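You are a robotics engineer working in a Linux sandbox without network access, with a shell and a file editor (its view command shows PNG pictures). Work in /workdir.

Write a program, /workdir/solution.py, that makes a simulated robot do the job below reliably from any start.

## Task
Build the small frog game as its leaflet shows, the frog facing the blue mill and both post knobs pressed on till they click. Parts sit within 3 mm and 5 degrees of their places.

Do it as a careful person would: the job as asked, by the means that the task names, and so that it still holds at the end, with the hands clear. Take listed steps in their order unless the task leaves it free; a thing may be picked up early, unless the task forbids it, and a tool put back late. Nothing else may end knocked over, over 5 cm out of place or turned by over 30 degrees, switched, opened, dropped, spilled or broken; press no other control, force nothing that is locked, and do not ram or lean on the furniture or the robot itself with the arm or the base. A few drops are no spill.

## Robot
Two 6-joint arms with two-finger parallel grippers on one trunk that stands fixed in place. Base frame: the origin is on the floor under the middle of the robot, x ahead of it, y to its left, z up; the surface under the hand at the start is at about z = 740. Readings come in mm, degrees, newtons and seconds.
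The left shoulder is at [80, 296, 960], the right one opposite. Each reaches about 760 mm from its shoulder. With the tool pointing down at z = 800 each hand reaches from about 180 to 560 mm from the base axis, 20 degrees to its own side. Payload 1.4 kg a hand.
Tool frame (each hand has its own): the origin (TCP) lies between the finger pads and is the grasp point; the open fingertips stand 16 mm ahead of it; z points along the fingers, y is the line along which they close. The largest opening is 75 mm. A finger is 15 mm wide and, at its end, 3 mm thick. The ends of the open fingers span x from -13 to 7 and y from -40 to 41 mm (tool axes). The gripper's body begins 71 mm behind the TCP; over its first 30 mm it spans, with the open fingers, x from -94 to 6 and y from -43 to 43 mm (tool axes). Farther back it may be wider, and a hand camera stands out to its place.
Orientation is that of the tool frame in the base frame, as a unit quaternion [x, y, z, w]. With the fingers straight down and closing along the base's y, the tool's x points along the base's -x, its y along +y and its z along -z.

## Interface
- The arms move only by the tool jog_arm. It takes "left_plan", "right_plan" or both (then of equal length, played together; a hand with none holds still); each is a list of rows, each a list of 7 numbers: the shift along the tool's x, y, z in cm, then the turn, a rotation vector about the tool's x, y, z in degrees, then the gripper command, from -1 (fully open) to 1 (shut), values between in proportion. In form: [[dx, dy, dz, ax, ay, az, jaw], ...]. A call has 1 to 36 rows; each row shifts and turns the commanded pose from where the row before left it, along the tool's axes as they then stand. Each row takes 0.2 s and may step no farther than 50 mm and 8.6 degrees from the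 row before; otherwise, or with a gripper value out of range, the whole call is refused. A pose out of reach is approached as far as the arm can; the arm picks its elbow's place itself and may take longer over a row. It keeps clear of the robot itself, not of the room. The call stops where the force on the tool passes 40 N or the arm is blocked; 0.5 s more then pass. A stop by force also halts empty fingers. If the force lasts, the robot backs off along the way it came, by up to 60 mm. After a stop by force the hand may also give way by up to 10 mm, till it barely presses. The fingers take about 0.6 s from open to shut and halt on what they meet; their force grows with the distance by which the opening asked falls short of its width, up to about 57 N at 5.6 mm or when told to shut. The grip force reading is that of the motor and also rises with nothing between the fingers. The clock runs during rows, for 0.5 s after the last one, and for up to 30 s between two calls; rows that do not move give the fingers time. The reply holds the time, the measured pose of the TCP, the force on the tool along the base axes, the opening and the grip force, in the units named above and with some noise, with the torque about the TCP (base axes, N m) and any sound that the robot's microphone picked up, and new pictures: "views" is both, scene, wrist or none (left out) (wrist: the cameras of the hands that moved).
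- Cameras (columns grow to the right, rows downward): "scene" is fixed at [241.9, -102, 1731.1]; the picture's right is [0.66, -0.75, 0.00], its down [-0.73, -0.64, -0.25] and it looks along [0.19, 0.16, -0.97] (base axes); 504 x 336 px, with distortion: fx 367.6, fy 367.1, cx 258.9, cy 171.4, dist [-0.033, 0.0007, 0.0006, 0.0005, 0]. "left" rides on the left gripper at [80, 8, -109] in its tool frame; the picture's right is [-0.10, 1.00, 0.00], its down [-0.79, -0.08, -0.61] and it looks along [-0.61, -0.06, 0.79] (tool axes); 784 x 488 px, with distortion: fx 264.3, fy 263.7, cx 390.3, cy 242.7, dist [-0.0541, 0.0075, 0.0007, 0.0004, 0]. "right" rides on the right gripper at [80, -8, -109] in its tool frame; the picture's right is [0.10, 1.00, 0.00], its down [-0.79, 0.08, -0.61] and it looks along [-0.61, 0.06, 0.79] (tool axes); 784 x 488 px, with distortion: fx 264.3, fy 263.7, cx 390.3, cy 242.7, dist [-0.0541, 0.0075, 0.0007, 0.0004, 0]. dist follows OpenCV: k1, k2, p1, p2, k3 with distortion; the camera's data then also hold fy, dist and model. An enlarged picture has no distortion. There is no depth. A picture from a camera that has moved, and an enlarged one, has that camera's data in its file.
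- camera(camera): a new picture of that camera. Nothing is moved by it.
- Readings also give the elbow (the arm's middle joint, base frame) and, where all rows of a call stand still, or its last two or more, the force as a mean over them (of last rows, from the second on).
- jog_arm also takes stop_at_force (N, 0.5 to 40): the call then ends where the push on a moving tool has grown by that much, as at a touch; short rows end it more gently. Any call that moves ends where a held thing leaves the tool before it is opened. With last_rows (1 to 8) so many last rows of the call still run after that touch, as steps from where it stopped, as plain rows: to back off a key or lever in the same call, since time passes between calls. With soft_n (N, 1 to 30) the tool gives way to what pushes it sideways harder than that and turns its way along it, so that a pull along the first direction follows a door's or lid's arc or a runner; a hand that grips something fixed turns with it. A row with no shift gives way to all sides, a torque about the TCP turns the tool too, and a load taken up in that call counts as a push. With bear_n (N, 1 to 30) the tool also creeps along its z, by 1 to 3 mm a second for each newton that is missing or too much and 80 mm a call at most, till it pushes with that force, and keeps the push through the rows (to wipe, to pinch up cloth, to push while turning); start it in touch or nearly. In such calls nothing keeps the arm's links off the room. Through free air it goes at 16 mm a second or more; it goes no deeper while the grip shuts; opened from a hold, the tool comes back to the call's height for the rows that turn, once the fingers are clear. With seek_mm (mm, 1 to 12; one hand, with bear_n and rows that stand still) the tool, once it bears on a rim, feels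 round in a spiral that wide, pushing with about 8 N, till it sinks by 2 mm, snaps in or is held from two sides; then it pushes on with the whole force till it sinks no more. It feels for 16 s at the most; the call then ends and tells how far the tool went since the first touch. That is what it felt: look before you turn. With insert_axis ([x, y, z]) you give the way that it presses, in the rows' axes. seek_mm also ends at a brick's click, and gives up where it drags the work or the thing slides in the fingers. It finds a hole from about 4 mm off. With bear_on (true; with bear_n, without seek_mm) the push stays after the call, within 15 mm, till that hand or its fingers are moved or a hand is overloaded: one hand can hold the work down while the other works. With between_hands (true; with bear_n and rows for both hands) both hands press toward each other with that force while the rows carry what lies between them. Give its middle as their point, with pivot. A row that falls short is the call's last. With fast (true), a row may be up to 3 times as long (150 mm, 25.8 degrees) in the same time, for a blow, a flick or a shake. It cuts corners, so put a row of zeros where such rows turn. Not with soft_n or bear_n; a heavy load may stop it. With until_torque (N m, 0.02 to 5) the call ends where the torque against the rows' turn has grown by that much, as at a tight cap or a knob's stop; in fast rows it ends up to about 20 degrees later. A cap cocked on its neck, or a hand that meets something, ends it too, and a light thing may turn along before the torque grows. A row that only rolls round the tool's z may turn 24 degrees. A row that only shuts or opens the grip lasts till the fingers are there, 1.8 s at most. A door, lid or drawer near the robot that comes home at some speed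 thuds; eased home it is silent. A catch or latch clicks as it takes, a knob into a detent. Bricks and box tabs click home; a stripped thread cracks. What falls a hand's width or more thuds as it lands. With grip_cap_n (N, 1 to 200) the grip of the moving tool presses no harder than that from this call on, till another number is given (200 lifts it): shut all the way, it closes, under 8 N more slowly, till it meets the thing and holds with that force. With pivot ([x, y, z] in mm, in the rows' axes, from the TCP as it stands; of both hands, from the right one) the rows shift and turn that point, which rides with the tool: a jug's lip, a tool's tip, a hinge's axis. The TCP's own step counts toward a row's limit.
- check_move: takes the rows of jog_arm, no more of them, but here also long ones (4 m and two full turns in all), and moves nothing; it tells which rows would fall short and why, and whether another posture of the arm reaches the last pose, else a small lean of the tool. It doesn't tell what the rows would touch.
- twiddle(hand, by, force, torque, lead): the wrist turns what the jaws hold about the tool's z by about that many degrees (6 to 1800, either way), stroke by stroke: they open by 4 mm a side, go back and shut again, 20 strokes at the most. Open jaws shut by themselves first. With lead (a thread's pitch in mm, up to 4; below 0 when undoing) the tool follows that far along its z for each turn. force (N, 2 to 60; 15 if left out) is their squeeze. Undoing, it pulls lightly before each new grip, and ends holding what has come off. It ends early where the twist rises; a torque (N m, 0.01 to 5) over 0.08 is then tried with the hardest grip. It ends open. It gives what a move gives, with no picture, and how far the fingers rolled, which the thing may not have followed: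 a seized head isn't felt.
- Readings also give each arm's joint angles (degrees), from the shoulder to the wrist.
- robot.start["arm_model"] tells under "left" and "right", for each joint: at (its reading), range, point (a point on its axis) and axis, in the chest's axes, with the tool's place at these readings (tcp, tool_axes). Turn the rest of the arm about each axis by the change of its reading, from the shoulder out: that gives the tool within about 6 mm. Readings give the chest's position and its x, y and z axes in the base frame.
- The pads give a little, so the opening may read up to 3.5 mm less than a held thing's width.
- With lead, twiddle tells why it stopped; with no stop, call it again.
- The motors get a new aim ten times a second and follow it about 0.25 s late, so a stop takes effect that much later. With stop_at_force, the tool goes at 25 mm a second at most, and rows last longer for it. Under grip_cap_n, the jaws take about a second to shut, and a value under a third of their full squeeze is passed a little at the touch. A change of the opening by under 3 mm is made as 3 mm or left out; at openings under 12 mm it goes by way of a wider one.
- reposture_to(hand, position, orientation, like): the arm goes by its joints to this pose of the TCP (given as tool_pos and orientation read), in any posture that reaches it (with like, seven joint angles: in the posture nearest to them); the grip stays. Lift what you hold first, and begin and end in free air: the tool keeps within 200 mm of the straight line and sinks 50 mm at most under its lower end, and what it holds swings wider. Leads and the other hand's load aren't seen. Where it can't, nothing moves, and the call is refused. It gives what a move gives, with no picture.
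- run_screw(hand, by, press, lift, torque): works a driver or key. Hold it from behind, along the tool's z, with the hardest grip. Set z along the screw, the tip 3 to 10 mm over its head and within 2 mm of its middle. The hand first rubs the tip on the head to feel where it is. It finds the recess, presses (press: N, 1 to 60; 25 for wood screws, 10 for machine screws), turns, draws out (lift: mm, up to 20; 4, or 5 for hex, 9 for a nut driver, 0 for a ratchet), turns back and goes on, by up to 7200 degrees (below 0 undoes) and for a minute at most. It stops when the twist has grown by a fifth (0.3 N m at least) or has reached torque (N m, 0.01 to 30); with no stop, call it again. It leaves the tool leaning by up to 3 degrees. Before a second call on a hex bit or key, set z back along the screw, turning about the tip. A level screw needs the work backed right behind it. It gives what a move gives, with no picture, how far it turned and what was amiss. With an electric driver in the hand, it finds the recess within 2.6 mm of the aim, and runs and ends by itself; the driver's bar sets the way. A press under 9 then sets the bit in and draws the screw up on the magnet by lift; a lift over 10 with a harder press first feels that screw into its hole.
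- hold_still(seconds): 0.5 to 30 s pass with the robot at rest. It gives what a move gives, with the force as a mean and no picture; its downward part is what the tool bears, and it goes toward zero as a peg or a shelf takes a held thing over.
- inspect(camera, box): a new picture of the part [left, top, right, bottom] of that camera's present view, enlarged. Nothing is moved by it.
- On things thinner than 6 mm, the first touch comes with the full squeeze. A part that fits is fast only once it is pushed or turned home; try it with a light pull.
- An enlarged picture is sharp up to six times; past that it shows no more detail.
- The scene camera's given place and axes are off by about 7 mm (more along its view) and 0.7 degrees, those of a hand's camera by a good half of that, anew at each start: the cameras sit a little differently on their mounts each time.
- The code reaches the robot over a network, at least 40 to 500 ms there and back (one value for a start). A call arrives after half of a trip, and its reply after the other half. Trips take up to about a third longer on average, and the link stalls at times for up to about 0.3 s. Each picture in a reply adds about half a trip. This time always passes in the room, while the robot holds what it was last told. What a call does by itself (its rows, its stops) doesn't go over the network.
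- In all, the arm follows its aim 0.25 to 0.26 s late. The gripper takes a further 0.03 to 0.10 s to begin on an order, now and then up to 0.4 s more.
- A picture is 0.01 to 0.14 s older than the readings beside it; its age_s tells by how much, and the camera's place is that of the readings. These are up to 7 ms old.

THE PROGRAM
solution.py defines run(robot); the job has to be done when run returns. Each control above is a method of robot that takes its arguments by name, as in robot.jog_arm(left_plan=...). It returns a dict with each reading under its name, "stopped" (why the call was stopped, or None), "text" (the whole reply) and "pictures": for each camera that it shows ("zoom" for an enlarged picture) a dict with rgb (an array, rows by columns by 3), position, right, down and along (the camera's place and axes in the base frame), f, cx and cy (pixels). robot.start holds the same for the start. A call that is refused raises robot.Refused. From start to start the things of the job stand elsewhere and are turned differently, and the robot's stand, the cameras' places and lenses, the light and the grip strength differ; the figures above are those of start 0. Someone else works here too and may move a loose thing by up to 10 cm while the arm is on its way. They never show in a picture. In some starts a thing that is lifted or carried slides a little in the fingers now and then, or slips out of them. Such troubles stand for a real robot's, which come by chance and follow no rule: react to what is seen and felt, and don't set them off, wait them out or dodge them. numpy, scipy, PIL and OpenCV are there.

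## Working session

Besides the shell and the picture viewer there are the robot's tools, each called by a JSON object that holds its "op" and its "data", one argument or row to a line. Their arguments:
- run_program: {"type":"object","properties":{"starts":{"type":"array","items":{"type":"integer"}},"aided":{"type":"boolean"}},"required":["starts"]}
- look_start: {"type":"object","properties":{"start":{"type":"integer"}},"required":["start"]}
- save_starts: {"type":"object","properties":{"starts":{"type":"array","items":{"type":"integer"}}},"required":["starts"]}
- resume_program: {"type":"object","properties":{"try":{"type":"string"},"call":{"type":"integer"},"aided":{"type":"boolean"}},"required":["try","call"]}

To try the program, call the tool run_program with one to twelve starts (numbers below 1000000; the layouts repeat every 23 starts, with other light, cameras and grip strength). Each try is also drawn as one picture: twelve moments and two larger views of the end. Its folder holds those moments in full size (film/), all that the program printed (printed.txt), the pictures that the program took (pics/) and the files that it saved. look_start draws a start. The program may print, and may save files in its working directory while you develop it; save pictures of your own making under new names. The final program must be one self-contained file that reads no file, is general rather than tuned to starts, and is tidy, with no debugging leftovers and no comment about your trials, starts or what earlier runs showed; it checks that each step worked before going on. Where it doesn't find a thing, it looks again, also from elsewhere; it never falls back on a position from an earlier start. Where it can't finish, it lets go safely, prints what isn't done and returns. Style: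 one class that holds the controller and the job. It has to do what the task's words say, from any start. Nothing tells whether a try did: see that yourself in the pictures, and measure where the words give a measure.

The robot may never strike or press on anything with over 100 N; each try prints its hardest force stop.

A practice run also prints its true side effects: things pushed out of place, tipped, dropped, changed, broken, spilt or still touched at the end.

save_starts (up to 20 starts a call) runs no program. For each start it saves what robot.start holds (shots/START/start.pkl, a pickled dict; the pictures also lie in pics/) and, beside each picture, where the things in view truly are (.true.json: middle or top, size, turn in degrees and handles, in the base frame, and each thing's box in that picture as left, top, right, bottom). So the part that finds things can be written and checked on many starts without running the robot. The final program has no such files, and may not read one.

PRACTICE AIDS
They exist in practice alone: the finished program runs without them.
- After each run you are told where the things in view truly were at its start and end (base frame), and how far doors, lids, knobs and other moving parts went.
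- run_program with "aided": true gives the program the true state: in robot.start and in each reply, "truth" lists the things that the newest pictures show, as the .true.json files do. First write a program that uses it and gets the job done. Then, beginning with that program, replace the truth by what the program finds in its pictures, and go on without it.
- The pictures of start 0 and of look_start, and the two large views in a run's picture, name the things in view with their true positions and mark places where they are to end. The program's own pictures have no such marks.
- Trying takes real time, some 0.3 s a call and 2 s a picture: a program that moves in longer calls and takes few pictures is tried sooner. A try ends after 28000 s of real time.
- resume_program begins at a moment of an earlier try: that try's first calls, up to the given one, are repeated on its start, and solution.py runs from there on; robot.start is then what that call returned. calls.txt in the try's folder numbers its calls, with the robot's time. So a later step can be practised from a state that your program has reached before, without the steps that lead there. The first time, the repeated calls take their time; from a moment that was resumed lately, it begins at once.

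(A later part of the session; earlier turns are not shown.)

```bash
cd /workdir && ls && wc -l src/*.py && cat build.sh && cat dev/e5.py dev/hooks.py && free -m
```

```text
__pycache__
build.sh
dev
notes.txt
pics
runs
shots
solution.py
src
src_039
start0
tab.py
    95 src/a_math.py
   176 src/b_shapes.py
   236 src/c_kit.py
   196 src/d_vision.py
   124 src/e_arm.py
   242 src/f_find.py
   453 src/g_robot.py
   135 src/h_map.py
   181 src/i_plan.py
   406 src/j_hands.py
   106 src/k_job.py
     2 src/l_run.py
  2352 total
#!/bin/bash
# usage: build.sh [dev tail file]
cd /workdir; python3 - "$@" <<'P'
import sys,glob
parts=[open(f).read().strip('\n') for f in sorted(glob.glob('src/*.py'))+sys.argv[1:]]
out=parts[0]
for p in parts[1:]: out+=('\n\n' if p.startswith('    ') else '\n\n\n')+p
open('solution.py','w').write(out+'\n')
P
RESUME=("029_start1",192)
def job(g):
    if g.resumed: g.survey=lambda:None; g.take_stock=lambda v:None
    g.build()
def run(robot): dev_run(robot,job)
import pickle, time, os, traceback
np.set_printoptions(precision=1,suppress=True,linewidth=200,legacy='1.25')
T0=time.time()
_print=print; _notes=open('notes.txt','w')
def print(*a):
    _print(*a,file=_notes,flush=True)
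    if str(a[0]).startswith(('Setback','Not done','The game','EXC','end call','wall')): _print(*a)
_mv=make_view
def make_view(p,b=np.ones(3)):
    v=_mv(p,b); v.raw=cv2.imencode('.jpg',np.uint8(p['rgb'])[...,::-1],[cv2.IMWRITE_JPEG_QUALITY,90,cv2.IMWRITE_JPEG_SAMPLING_FACTOR,cv2.IMWRITE_JPEG_SAMPLING_FACTOR_444])[1]; return v
def pack(v): return {**{k:x for k,x in vars(v).items() if k not in('like','arm','hand','other_hand','rgb','free')},'oh':[(round(v.arm.other.gap),v.other_hand[0][1])],'arm':v.arm.name,'balance':v.arm.balance,'mount':inverse(v.hand[0][1]),'gap':v.gap}
class Logged:
    def __init__(s,r): s.r=r; s.start=r.start; s.Refused=r.Refused; s.log=[]; s.g=None
    def __getattr__(s,name):
        def call(**k):
            out=getattr(s.r,name)(**k); s.log.append((name,k,{a:b for a,b in out.items() if a!='pictures'},s.g and {h:a.aim for h,a in s.g.arms.items()})); return out
        return call
def describe(p): return '(%.0f %.0f %.0f y%.0f t%.0f)'%(*p[:3,3],np.degrees(np.arctan2(p[1,0],p[0,0])),np.degrees(np.arccos(np.clip(p[2,2],-1,1))))
class Dev(FrogGame):
    shots=[]
    def view_of(s,arm,picture):
        v=FrogGame.view_of(s,arm,picture); v.gap=arm.gap
        pickle.dump(dict(pack(v),call=len(s.robot.log),things=[(t.kind,t.pose) for t in s.things],held=arm.held and arm.held.kind),open('shots%d.pkl'%(len(s.robot.log)//250),'ab')); del v.raw; return v
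    def save(s):
        d={k:v for k,v in vars(s).items() if k not in('robot','reply','sightings','arms','things','base') and not callable(v)}
        d['things']=[{k:v for k,v in vars(t).items() if k!='model'} for t in s.things]
        d['arms']={h:{k:v for k,v in vars(a).items() if k not in('other','view','held')} for h,a in s.arms.items()}
        d['holds']={h:[t is a.held for t in s.things].index(True) for h,a in s.arms.items() if a.held}
        pickle.dump(d,open('state_%03d.pkl'%len(s.robot.log),'wb'))
    def load(s,path,see=True):
        d=pickle.load(open(path,'rb'))
        for h,a in d.pop('arms').items(): vars(s.arms[h]).update(a)
        s.things=[Record(model=KIT[t['kind']],**t) for t in d.pop('things')]; s.base=[t for t in s.things if t.kind=='base'][0]
        for h,i in d.pop('holds',{}).items(): s.arms[h].held=s.things[i]
        vars(s).update(d)
        if see:
            for a in s.arms.values(): s.see(a)
    def pick(s,m):
        s.save(); T=m.start@m.grip.pose
        print('== call %d t=%.0f cpu=%.0f PICK %s %s w%.0f d%.0f sq%d c%.1f tilt %.0f from %s to %s'%(len(s.robot.log),s.reply['clock'],time.process_time(),m.thing.kind,m.arm.name,m.grip.width,m.grip.depth,m.grip.square,m.cost,np.degrees(np.arccos(-T[2,2])),describe(m.start),m.seat if m.seat is not None else describe(m.goal)))
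        FrogGame.pick(s,m)
    def put(s,*a,**k):
        s.save(); print('  -- put, call',len(s.robot.log)); FrogGame.put(s,*a,**k)
    def search(s,*a):
        s.save(); print('  -- search, call',len(s.robot.log)); FrogGame.search(s,*a)
    def pull_base(s,*a):
        s.save(); print('== PULL call',len(s.robot.log),a); FrogGame.pull_base(s,*a)
    def attempt(s,*a):
        ok=FrogGame.attempt(s,*a)
        if not ok: print('   (call %d)'%len(s.robot.log))
        return ok
    def take_stock(s,views):
        print('survey',len(views),len(s.sightings),round(s.misfit),s.base_moves,s.reply['clock']); FrogGame.take_stock(s,views); print('stock',' '.join(t.kind+describe(t.pose@pose(t.model.middle)) for t in s.things),'missing',s.missing()); s.save()
def dev_run(robot,job):
    L=Logged(robot); resume='arm_model' not in robot.start or 'scene' not in robot.start.get('pictures',{})
    if resume: L.start=pickle.load(open('/workdir/runs/%s/log.pkl'%RESUME[0],'rb'))[0]; L.log=[('',{},{},None)]*RESUME[1]
    g=L.g=Dev(L); g.resumed=resume
    if resume: g.load('/workdir/runs/%s/state_%03d.pkl'%RESUME); g.resumed=True
    try: job(g)
    except Exception as e: print("EXC",repr(e),[(f.name,f.lineno) for f in traceback.extract_tb(e.__traceback__)][2:])
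    finally:
        print('end call %d t=%.0f cpu=%.0f'%(len(L.log),g.reply.get('clock',0),time.process_time()))
        print('wall %.0f mem %d'%(time.time()-T0,__import__('resource').getrusage(0).ru_maxrss//1024))
        pickle.dump((L.start,L.log),open('log.pkl','wb'))
               total        used        free      shared  buff/cache   available
Mem:            3984         338        3233          13         636        3646
Swap:              0           0           0
```

```bash
cd /workdir && cat src/k_job.py src/l_run.py
```

```text
    # ------------------------------------------------------------ the job

    def to_do(self):
        """The kinds of the parts that are not yet in their places, in the leaflet's order."""
        seated = [thing.kind for thing in self.things if thing.seat is not None]
        return [kind for k, kind in enumerate(ORDER) if ORDER[:k + 1].count(kind) > seated.count(kind)]

    def put(self, thing, aside=False, coming=()):
        """Takes the held part to its seat, or else to the table."""
        move = self.plan(thing, aside, coming)
        if move is None:
            raise Trouble("there is nowhere to put the %s" % thing.kind)
        if move.seat is None:
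            self.set_down(move)
        else:
            self.seat(move)

    def fetch(self, things, aside=False, coming=()):
        """Takes the easiest of these parts and puts it where it has to go next."""
        moves = [move for move in (self.plan(thing, aside, coming) for thing in things) if move]
        if not moves:
            if self.setbacks % 3 == 1:
                self.lose(things[self.setbacks % len(things)], "cannot be got at as it seems to lie")
            raise Trouble("no hand can get at the %s" % things[0].kind)
        move = min(moves, key=lambda move: move.cost)
        self.pick(move)
        self.put(move.thing, aside, coming)

    def step(self):
        """Does the next thing that the job needs."""
        kind = self.to_do()[0]
        held = [arm.held for arm in self.arms.values() if arm.held]
        if held:
            self.put(held[0], held[0].kind != kind or self.setbacks > (2 if "board" in kind else 1))
        elif self.missing():
            self.search(self.lost_at)
            if self.missing():
                raise Trouble("not found: " + ", ".join(self.missing()))
        elif self.setbacks % 4 == 3 or not self.make_room(kind):
            self.fetch(self.loose(kind))

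    def make_room(self, kind):
        """Moves a part or the base, if this kind needs that or would shut in a later part. Tells whether it did."""
        length, in_the_way = self.pull_for(set(self.to_do()) if "board" in kind else {kind})
        if in_the_way:
            small = [thing for thing in in_the_way if thing.model.radius < 50]
            self.fetch(small or in_the_way, True, [Record(model=self.base.model, pose=pose(-(length + 8) * X) @ self.base.pose)])
        elif length:
            self.pull_base(length)
        else:
            thing = self.blocking(kind) or self.shut_in(kind)
            if thing is None:
                return False
            self.fetch([thing], True)
        return True

    def back_off(self):
        """Takes each hand that is close to something straight back or up, whichever gives it more room."""
        for arm in self.arms.values():
            tool = self.tool(arm)
            if self.room_on(arm, arm.joints[None])[0] < 8 or arm.adrift:
                goals = np.array([raised(tool, 25), raised(tool, 10)] + ([] if arm.held else [tool @ BACK, raised(tool @ BACK, 15)]))
                joints = self.joints(arm, goals)
                good = leeway(arm.name, joints) > -1
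                if good.any():
                    halves = self.joints(arm, between(tool, goals[good], 0.4))
                    self.glide(arm, [goals[good][(self.room_on(arm, joints[good]) + 2 * self.room_on(arm, halves)).argmax()]])

    def attempt(self, action, *arguments):
        """Does something that may fail; tells whether it worked."""
        try:
            action(*arguments)
            return True
        except (Trouble, self.robot.Refused) as trouble:
            print("Setback:", trouble)
            self.setbacks += 1
            return False

    def finish(self):
        """Puts down what a hand still holds and takes the hands clear."""
        for arm in self.arms.values():
            for _ in range(3):
                if arm.held:
                    self.attempt(self.back_off)
                    self.attempt(self.put, arm.held, True)
        for arm in self.arms.values():
            if not self.attempt(self.park, arm):
                self.attempt(self.back_off)
                self.attempt(self.park, arm)

    def build(self):
        """Builds the game, step by step, and looks it over; after a setback it tries again, in other ways."""
        mapped = any(self.attempt(lambda: self.take_stock(self.survey())) for _ in range(3))
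        self.setbacks, checked = 0, False
        for _ in range(80):
            left = len(self.to_do())
            if checked or not mapped or self.setbacks > 7:
                break
            if self.setbacks:
                self.attempt(self.back_off)
            if not left:
                checked = self.attempt(self.verify, [thing for thing in self.things if thing.seat is not None])
            elif self.attempt(self.step) and len(self.to_do()) < left:
                self.setbacks = 0
        self.finish()
        print("Not done: " + ", ".join(self.to_do()) if self.to_do() else "The game is built.")
def run(robot):
    FrogGame(robot).build()
```

```bash
cd /workdir && cat src/j_hands.py
```

```text
    # ------------------------------------------------------------ taking and putting

    def approach(self, arm, goal, gap=None):
        """Goes to where the goal can be looked at from a safe distance, with the fingers at that gap.

        Returns the view from there, and the base's pose as that view has it.
        """
        self.park(arm.other)
        if gap is not None and self.room_on(arm, arm.joints[None], gap)[0] > 12:
            self.set_gap(arm, gap)
            gap = None
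        inward = unit((SHOULDER[arm.name] - goal[:3, 3]) * (1, 1, 0))
        stands = self.joints(arm, np.array([pose(up * Z + back * inward) @ goal for up, back in (
            (70, 15), (70, 45), (45, 10), (45, 35), (70, 80), (25, 5), (25, 25), (100, 120), (10, 10))]))
        stands = stands[leeway(arm.name, stands) > 2]
        stands = stands[self.room_on(arm, stands, gap) > 9] if len(stands) else stands
        self.travel(arm, stands[0] if len(stands) else self.joints(arm, goal))
        if gap is not None:
            self.set_gap(arm, gap)
        view, before = self.see(arm), self.base.pose
        base = self.base_in(view) if self.base_shows(view) > 60 else None
        if self.base.pose is not before:
            raise Trouble("the base has been moved")
        return view, before if base is None else base

    def close_views(self, arm, thing, wide=None):
        """Views that show the part well from where the arm stands; a wide view from there may do."""
        if thing.model.radius < 50:
            return [self.zoom(arm, carry(thing.pose, thing.model.middle), thing.model.radius + 12)]
        return [wide or self.see(arm)]

    def confirm(self, thing, views, slack, least=0.17):
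        """Refines the part's pose on the views. If the last one shows less than that share of its outline, it is taken off the map."""
        model, sights = thing.model, [self.sight(view, thing) for view in views]
        starts = [thing.pose] + ([shifted_to_match(views[-1], model, thing.pose, slack * views[-1].focal[0] / 150)] if slack > 6 else [])
        result = best_fit(model, starts, sights, slack, STANDING, 800, True)
        if len(views) > 1:
            result = unless_beaten(result, 1.15, model, [result.pose @ twin for twin in model.twins], sights, 5, STANDING, 800, True)
        last = fit(model, result.pose, sights[-1:], 1, STANDING)
        print("confirm", thing.kind, round(result.share, 2), round(last.share, 2), result.points, offset(thing.pose, result.pose))  # DEV
        if last.share < max(least, 0.5 * result.share) and last.points > 25:
            self.lose(thing, "is not where it was")
        before, thing.pose = thing.pose, result.pose
        if max(np.array(apart(*(at @ pose(model.middle) for at in (before, thing.pose)))) / (12, 10)) > 1:
            raise Trouble("the %s does not lie as it seemed to" % thing.kind)

    def pick(self, move):
        """Grips the part and lifts it free."""
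        arm, thing, grip = move.arm, move.thing, move.grip
        thing.pose = move.start
        wide, _ = self.approach(arm, thing.pose @ grip.pose @ BACK, opening_for(grip.width))
        views = self.close_views(arm, thing, wide)
        self.confirm(thing, views, 9)
        self.travel(arm, self.joints(arm, thing.pose @ grip.pose @ BACK))
        views += self.close_views(arm, thing)
        self.confirm(thing, views, 6)
        goal = thing.pose @ grip.pose
        self.home_in(arm, goal @ pose(-16 * Z), goal[:3, 2], [0 * Z], 2.0)
        if thing.model.radius < 50:
            self.confirm(thing, views + self.close_views(arm, thing), 4)
            goal = thing.pose @ grip.pose
        self.home_in(arm, goal, goal[:3, 2], [0 * Z], 1.8)
        miss = apart(self.tool(arm), goal)[0]  # DEV
        at = inverse(self.tool(arm)) @ thing.pose
        self.set_gap(arm, 0)
        print("gripped", thing.kind, grip.width, arm.gap, round(miss, 1))  # DEV
        if arm.gap < (0.6 if thing.kind == "mill" else 3) or grip.square and not -2.2 - min(self.setbacks, 2) < arm.gap - grip.width < 6:
            self.set_gap(arm, opening_for(grip.width))
            self.glide(arm, [goal @ BACK])
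            self.lose(thing, "was not between the fingers as it should be")
        rise = self.rise(thing)
        arm.held, arm.grip, arm.width, thing.seat = thing, at, max(arm.gap + 2, grip.width * grip.square), None
        arm.guesses, arm.unsure = [squared(at, grip), at], not grip.square
        holder = next((other for other in self.things if other.kind == "board holder" and gap_between(thing, other) < 3), None)
        if holder and "board" in thing.kind and thing.pose[2, 2] > 0.95:
            self.unslot(arm, holder)
        elif not self.glide(arm, [raised(self.tool(arm), rise)]):
            raise Trouble("the %s does not come free" % thing.kind)
        self.check_grip(arm)

    def unslot(self, arm, holder):
        """Draws the held board out of its holder. If it jams so that the holder comes along, it is tried with another lean."""
        staying = [holder] + [thing for thing in self.loose("side board", "back board") if thing is not arm.held and gap_between(thing, holder) < 3]

        def support(view, height):
            """How well the view shows what is to stay at that height over its place."""
            world = self.sight(view, *staying)[2] + [(thing.model, raised(thing.pose, height)) for thing in staying]
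            results = [fit(model, at, [(view, view.camera, [other for other in world if other[1] is not at])], 7, (5, 5))
                       for model, at in world[-len(staying):]]
            return sum(result.score * result.share for result in results)

        tool = self.tool(arm)
        board = tool @ arm.guesses[0]
        inward = board[:3, 1] * (1 if board[:3, 1] @ (holder.pose[:3, 3] - board[:3, 3]) > 0 else -1)
        hinge = pose(carry(board, 9 * Z))
        for lean in (1.5, 4, -1.5):
            upright = hinge @ spin(unit(np.cross(Z, inward)) * (lean + np.degrees(np.arcsin(inward[2])))) @ inverse(hinge) @ tool
            if self.glide(arm, [upright, raised(upright, 30)]):
                view = self.see(arm)
                print("  unslot", lean, round(np.degrees(inward[2]), 1), round(support(view, 0)), round(support(view, 24)))  # DEV
                if support(view, 24) < 1.5 * support(view, 0) + 10:
                    return
            self.glide(arm, [upright], 4)
        raise Trouble("the %s does not come out of its holder" % self.let_go(arm).kind)

    def check_grip(self, arm, views=None):
        """Measures how the part lies in the hand: as it was taken, or slid or swung between the pads if that fits better.

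        The hand's own camera hardly sees such a slide: with it alone that has to fit far better, and leaves the arm unsure.
        """
        thing, model, tool = arm.held, arm.held.model, self.tool(arm)
        if arm.gap < np.clip(arm.width - 4, 0.5, 3.5):
            self.lose(thing, "has slipped out of the fingers")
        sights = [self.sight(view, thing) for view in views or self.close_views(arm, thing)]
        axes, middle, alone = block_diag(tool[:3, :3], tool[:3, :3]), pose(model.middle), len(sights) == 1
        doubt, free = (axes @ np.diag(np.array([mm, 1.2, mm, 2.5, angle, 2.5]) ** -2) @ axes.T for mm, angle in ((2.5, 3), (5, 12)))
        pads, steps, how = tool @ PADS, np.diag([2 if alone else 4, 2, 4, 4, 5, 3]), (sights, 3, doubt, 900, True)
        taken = best_fit(model, tool @ np.array(arm.guesses + [arm.grip] * (not alone)), *how)
        taken = hopped(taken, pads, steps[[0, 1, 3, 5]] if alone else steps, model, *how)
        starts = [tool @ arm.grip] if arm.unsure else []
        if taken.share < 0.7:
            ray = unit(carry(taken.pose, model.middle) - sights[-1][1][:3, 3])
            depths = (-5, 0, 5) if model.radius < 50 else (0,)
            starts += [pose(mm * ray) @ pads @ spin(angle * Y) @ inverse(pads) @ taken.pose for mm in depths for angle in (-14, -7, 0, 7, 14)]
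        if taken.share < 0.5:
            swings = (12, 26) if model.radius > 50 and alone else (12, 26, 42, 60)
            slips = [spin(side * angle * Y) for angle in swings for side in (1, -1)] + list(pose(7 * np.array([0 * X, X, -X, Z])))
            starts.append(best_fit(model, pads @ np.array(slips) @ inverse(PADS) @ arm.guesses[0], sights, 7, free, 400, True).pose)
        best = unless_beaten(taken, 1.25 if alone else 1.1, model, starts, *how)
        if best is not taken and not alone:
            best = hopped(best, pads, steps, model, *how)
        result = taken if alone and best.score * best.share < 2 * taken.score * taken.share else best
        print("  in hand", round(result.share, 2), result.points, offset(arm.grip @ middle, inverse(tool) @ result.pose @ middle), len(sights), *([] if best is taken else ["taken", round(taken.share, 2), taken.points, "other", round(best.share, 2), best.points, offset(inverse(tool) @ taken.pose @ middle, inverse(tool) @ best.pose @ middle)]))  # DEV
        arm.grip, thing.pose = inverse(tool) @ result.pose, result.pose
        arm.unsure |= best is not taken
        if not alone:
            arm.guesses = [arm.grip]

    def height(self, thing, goal):
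        return (carry(thing.pose, thing.model.middle) - carry(goal, thing.model.middle))[2]

    def lower(self, arm, goal, height, step=3.0):
        """Aims the held part at so many mm over its goal; tells how high over it it has come."""
        self.glide(arm, [raised(goal, height) @ inverse(arm.grip)], step)
        return self.height(arm.held, goal)

    def wiggle(self, arm, goal, height, circles):
        """Leads the held part, which bears on something, round circles so wide till it has sunk to that height over its goal.

        Tells how high over the goal it then is; infinitely, if it has come down beside it.
        """
        thing, middle = arm.held, pose(arm.held.model.middle)
        miss = offset(thing.pose @ middle, goal @ middle)
        for circle in circles:
            if -miss[2] < height or self.clicked or norm(miss[3:]) > 6 or arm.force[2] > 25 or arm.adrift:
                break
            step = np.r_[np.clip(0.7 * miss[:2], -2, 2), -1.5, np.clip(0.5 * miss[3:], -1, 1)]
            self.nudge(arm, step, carry(arm.grip, thing.model.middle), circle)
            miss = offset(thing.pose @ middle, goal @ middle)
            print("  wiggle", circle, -miss, arm.force, self.clicked)  # DEV
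        return -miss[2] if norm(miss[:2]) < 8 else np.inf

    def press(self, arm, seat):
        """Presses the held knob straight down, harder and harder, till it clicks."""
        rest = arm.joints
        give = yielding(arm.name, self.tool(arm), carry(arm.held.pose, arm.held.model.middle), -Z)
        try:
            for newtons in range(3, 43, 3):
                if self.clicked or arm.adrift or apart(self.tool(arm), self.tool(arm, rest))[1] > 7:
                    break
                self.play(arm, rest + np.outer((newtons - 1.5, newtons), give))
                print("  press", newtons, offset(self.tool(arm, rest), self.tool(arm)), arm.force, self.clicked)  # DEV
        finally:
            if self.clicked:
                self.pressed.add(seat)

    def let_go(self, arm):
        """Opens the fingers where the part stands and backs off from it."""
        thing, arm.held = arm.held, None
        tools = self.tool(arm) @ pose(np.outer((0, 0.5, 1), BACK[:3, 3]))
        gaps = [opening_for(arm.width, spare) for spare in SPARE]
        self.set_gap(arm, max(gaps, key=lambda gap: round(min(2, *self.hand_room(tools, gap, self.others(thing))))))
        self.glide(arm, [self.tool(arm) @ BACK])
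        return thing

    def set_down(self, move):
        """Puts the held part on the table."""
        arm, goal = move.arm, move.goal
        self.approach(arm, raised(goal, 25) @ inverse(arm.grip))
        self.travel(arm, self.joints(arm, raised(goal, 25) @ inverse(arm.grip)))
        self.check_grip(arm)
        self.home_in(arm, raised(goal, 8) @ inverse(arm.grip), -Z, carry(arm.grip, arm.held.model.corners), 2.0)
        height = self.lower(arm, goal, 3)
        for aim in np.arange(0.5, -10, -2.5):
            before, height = height, self.lower(arm, goal, aim)
            print("down", aim, round(height, 1), arm.force)  # DEV
            if before - height < 1 and height < 4 and height > aim + 1.5:
                break
        thing = self.let_go(arm)
        self.confirm(thing, self.close_views(arm, thing), 7, 0.3 if thing.kind == "frog" else 0.45)
        thing.pose = settled(thing.model, thing.pose)

    def watch(self, arm):
        """Takes the other arm to where it sees the base and, from the side, the held part. Returns that arm, or None."""
        other, thing = arm.other, arm.held
        joints = self.lookouts(other)
        points = np.vstack([carry(thing.pose, thing.model.corners), carry(self.base.pose, np.c_[square(0, 0, 180), [DECK] * 4])])
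        quality, ways = self.seen_from(other, joints, points)
        gains = quality.mean(1) * ramp(np.abs(ways[:, :-4].mean(1) @ self.tool(arm)[:3, 1]), 0.2, 0.6)
        for lower in (0, thing.model.lift + HOVER):
            gains *= room_between({other.name: joints, arm.name: self.joints(arm, raised(self.tool(arm), -lower))}) > 45
        best, back = np.argsort(-gains)[:30], inverse(self.tool(arm))
        for k in best:
            eye = self.camera(other, joints[k])[:3, 3]
            gains[k] *= 1 - hidden(gripper(round(arm.gap)), carry(back, eye), carry(back @ thing.pose, thing.model.skin[::9])).mean()
        gains[best] *= self.room_on(other, joints[best]) > 15
        k = best[gains[best].argmax()]
        print("watch", round(gains[k], 2), self.camera(other, joints[k])[:3, 3])  # DEV
        if gains[k] < 0.1 or self.route(other, joints[k]) is None:
            return None
        self.travel(other, joints[k])
        return other

    def sight_base(self, arm, thing, watcher, expected):
        """The base's pose as the arm's camera has it, most exactly near the part, and the views that show the part best.

        Where the hand hides most of the base, what shows has to bear out the expected pose.
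        """
        wide = self.see(arm)
        close = self.close_views(arm, thing, wide)
        found = self.base_in(wide)
        model, sights = self.built([wide] + [view for view in close if view is not wide])
        if found is not None and self.base_shows(wide) > 70:
            result = fit(model, found, sights, 2, (3, 1), 1500, True)
        else:
            result = fit(model, expected, sights, 4, (2, 0.4), 1500, True)
            print("  little base", found is None, self.base_shows(wide), round(result.share, 2), result.points, offset(expected, result.pose))  # DEV
            if result.share < 0.2:
                raise Trouble("the base is not in sight")
        side = watcher and self.see(watcher)
        seen = side and self.find_base(side)
        if seen is not None:
            close = [tied(view, seen, result.pose) for view in self.close_views(watcher, thing, side)] + close
        return result.pose, close

    def seat(self, move):
        """Lines the held part up over its seat and lowers it into it. A side board comes up to the tall post from the front."""
        arm, thing, model = move.arm, move.thing, move.thing.model

        def hover(base, more=0):
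            return raised(base @ move.goal, model.lift + HOVER + more) @ inverse(arm.grip)

        fronts = [pose(-mm * Y) for mm in ((14, 9, 5) if thing.kind == "side board" else ())]
        front = next((at for at in fronts if leeway(arm.name, self.joints(arm, hover(self.base.pose @ at, 3))) > 1), np.eye(4))
        wide, seen = self.approach(arm, hover(self.base.pose @ front, 3))
        self.check_grip(arm, self.close_views(arm, thing, wide))
        self.travel(arm, self.joints(arm, hover(seen @ front, 3)))
        heights = carry(move.goal, model.corners)[:, 2]
        feet, watcher = model.corners[heights < heights.min() + 14], None
        for shift in [0 * X, 0 * X] + list(self.random.permutation([1.5 * X, -1.5 * X, 1.5 * Y, -1.5 * Y])[:2]):
            for _ in range(3):
                watcher = watcher or (self.watch(arm) if "board" in thing.kind or arm.unsure else None)
                seen, views = self.sight_base(arm, thing, watcher, seen)
                base = seen @ pose(shift)
                self.check_grip(arm, views)
                miss = norm((carry(thing.pose, feet) - carry(base @ move.goal, feet))[:, :2]).max()
                print("hover", thing.kind, offset(base @ move.goal, thing.pose), round(miss, 2))  # DEV
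                if miss > 0.9:
                    self.home_in(arm, hover(base), -Z, carry(arm.grip, feet), 0.8)
                if miss < 3.5:
                    break
            if self.insert(arm, base @ move.goal, move.seat):
                self.relax(arm)
                self.let_go(arm)
                thing.pose, thing.seat = self.base.pose @ move.goal, move.seat
                return self.check_seat(arm, thing, watcher, seen)
            self.glide(arm, [hover(base, 3)])
            arm.unsure = True
        raise Trouble("the %s does not go into its place" % thing.kind)

    def insert(self, arm, goal, seat):
        """Lowers the held part into its seat, wiggling it where it catches; a knob is pressed on till it clicks.

        Tells whether it is home. A board may be left to slide down the last bit.
        """
        kind, entered = arm.held.kind, arm.held.model.lift - 5
        self.clicked = False
        self.lower(arm, goal, entered - 4, 2.0)
        print("entered", offset(goal, arm.held.pose), arm.force)  # DEV
        if self.wiggle(arm, goal, entered, (4, 6, 7) if kind == "knob" else (4, 7, 10, 13)) > entered:
            return False
        self.lower(arm, goal, -3, 4.0)
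        print("lowered", offset(goal, arm.held.pose), arm.force)  # DEV
        if kind != "knob":
            return self.wiggle(arm, goal, 1.2, (4, 6, 8, 8)) < (6 if "board" in kind else 2.5)
        if self.wiggle(arm, goal, 2.5, (3, 5)) < 4:
            self.press(arm, seat)
        return seat in self.pressed

    def sits(self, thing, views):
        """The seated part's fit to the views, and whether that shows it well in its place. The mill is free to turn."""
        model, sights, middle = thing.model, [self.sight(view, thing) for view in views], pose(thing.model.middle)
        turns = spin(np.outer((0, 22, 45, 68) if thing.kind == "mill" else (0,), X))
        result = best_fit(model, thing.pose @ middle @ turns @ inverse(middle), sights, 4, (3, 4), 900)
        if result.share < 0.45:
            lifted = best_fit(model, [raised(thing.pose, model.lift * share) for share in (0.5, 1)], sights, 6, (6, 8), 900)
            result = lifted if lifted.score > 1.3 * result.score else result
        result.well = result.share > 0.25 and in_place(thing.kind, result.pose, thing.pose)
        print("sits", thing.kind, result.well, round(result.share, 2), result.points, offset(thing.pose @ middle, result.pose @ middle))  # DEV
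        return result

    def check_seat(self, arm, thing, watcher, base):
        """Makes sure by sight that the part just let go sits in its place."""
        try:
            base, views = self.sight_base(arm, thing, watcher, base)
            well = self.sits(thing, [tied(view, base, self.base.pose) for view in views]).well
        except Trouble:
            well = False
        if not well:
            self.verify([thing])

    def locked(self, thing):
        """Whether the seated part has clicked on or lies under another."""
        over = {"knob": "knob", "rail": "knob", "back board": "rail"}.get(thing.kind)
        return any(other.kind == over and other.seat is not None for other in self.things)

    def verify(self, things):
        """Looks at these seated parts from two sides. One that is out of its place is loose again, or lost."""
        things = [thing for thing in things if not self.locked(thing)]
        tops = [carry(thing.pose, thing.model.middle) + (thing.model.middle[2] + 3) * Z for thing in things]
        views = [[] for _ in things]
        for arm, quality in self.tour(np.array(tops), 2, most=4) if things else ():
            wide = self.see(arm)
            base = self.base_in(wide)
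            for thing, seen in itertools.compress(zip(things, views), (quality > 0.15) & (base is not None)):
                seen += [tied(view, base, self.base.pose) for view in self.close_views(arm, thing, wide)]
        for thing, seen in zip(things, views):
            result = self.sits(thing, seen) if seen else None
            if result and result.points > 40 and not result.well:
                if result.share < 0.25:
                    self.lose(thing, "is not in its place")
                thing.pose, thing.seat = result.pose, None
                raise Trouble("the %s does not sit right" % thing.kind)

    def stroke_for(self, goal):
        """How best to draw the base toward the robot and its goal, with the shut fingertips in a round hole of the deck.

        Returns the arm, its tool's pose on the base and the stroke's length, which is to turn the base by no more than 5 degrees.
        """
        options = []
        for hole, arm in itertools.product(ROUND_HOLES, self.arms.values()):
            here, there = (carry(at, (*hole, DECK)) for at in (self.base.pose, goal))
            lever = here[1] - self.base.pose[1, 3]
            leeway_left = 5 - np.sign(lever) * offset(goal, self.base.pose)[5]
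            length = min(here[0] - there[0], np.radians(leeway_left) * (110 ** 2 + lever ** 2) / max(abs(lever), 12))
            tools = pose(here - 12 * Z, TURNS[TURNS[:, 2, 2] < -0.85]) @ pose(-15.5 * Z)
            costs = sum(ease(arm.name, arm.errors, pose(-mm * X) @ tools, 40) for mm in (0, length)) + 8 * tools[:, 2, 2] - length / 3
            good = np.isfinite(costs) & (length > 4)
            if good.any():
                rooms = np.minimum(self.hand_room(raised(tools[good], 22), 0, self.things), 6 + self.hand_room(tools[good], 0, self.others(self.base)))
                options += [(cost, arm, tool, length) for cost, tool, room in zip(costs[good], tools[good], rooms) if room > 8]
        if not options:
            raise Trouble("no hand can get hold of the base")
        _, arm, tool, length = min(options, key=lambda option: option[0])
        return arm, inverse(self.base.pose) @ tool, length

    def drag(self, arm, length):
        """Draws the tool toward the robot against a steady load, by adding to the motors' aim what they lag."""
        start = self.tool(arm)
        give, extra = yielding(arm.name, start, start[:3, 3], -X), np.zeros(6)
        for _ in range(14 + int(length / 4)):
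            done = start[0, 3] - self.tool(arm)[0, 3]
            print("pull", round(done, 1), offset(start, self.tool(arm)), arm.force)  # DEV
            if done > length - 2 or arm.adrift or arm.force[0] > 22:
                break
            wanted = self.joints(arm, pose(-min(done + 8, length + 2) * X) @ start)
            self.play(arm, [wanted + extra])
            stuck = start[0, 3] - self.tool(arm)[0, 3] < done + 2
            extra += 0.7 * (wanted - arm.joints) + 0.8 * stuck * give
        self.relax(arm)

    def pull_base(self, length):
        """Draws the base so much nearer, stroke by stroke."""
        goal = pose(-length * X) @ self.base.pose
        for _ in range(3 + length // 12):
            arm, hook, stroke = self.stroke_for(goal)
            self.approach(arm, raised(self.base.pose @ hook, 34), 0)
            self.travel(arm, self.joints(arm, raised(self.base.pose @ hook, 34)))
            start = self.base_in(self.see(arm))
            if start is None:
                raise Trouble("the base is not in sight")
            self.home_in(arm, raised(start @ hook, 17), -Z, [0 * Z], 2)
            self.glide(arm, [start @ hook], 5)
            self.drag(arm, stroke + 11)
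            self.glide(arm, [pose(6 * X) @ self.tool(arm), pose(6 * X + 34 * Z) @ self.tool(arm)])
            before = self.base.pose
            self.move_base(pose(-0.7 * stroke * X) @ before)
            end = self.find_base(self.see(arm))
            if end is None:
                raise Trouble("the base is not in sight")
            self.move_base(levelled(end @ inverse(start) @ before))
            self.pulled += before[0, 3] - self.base.pose[0, 3]
            print("stroke", arm.name, round(stroke), offset(before, self.base.pose), offset(goal, self.base.pose))  # DEV
            if self.base.pose[0, 3] < goal[0, 3] + 8:
                return
        raise Trouble("the base does not come nearer")
```

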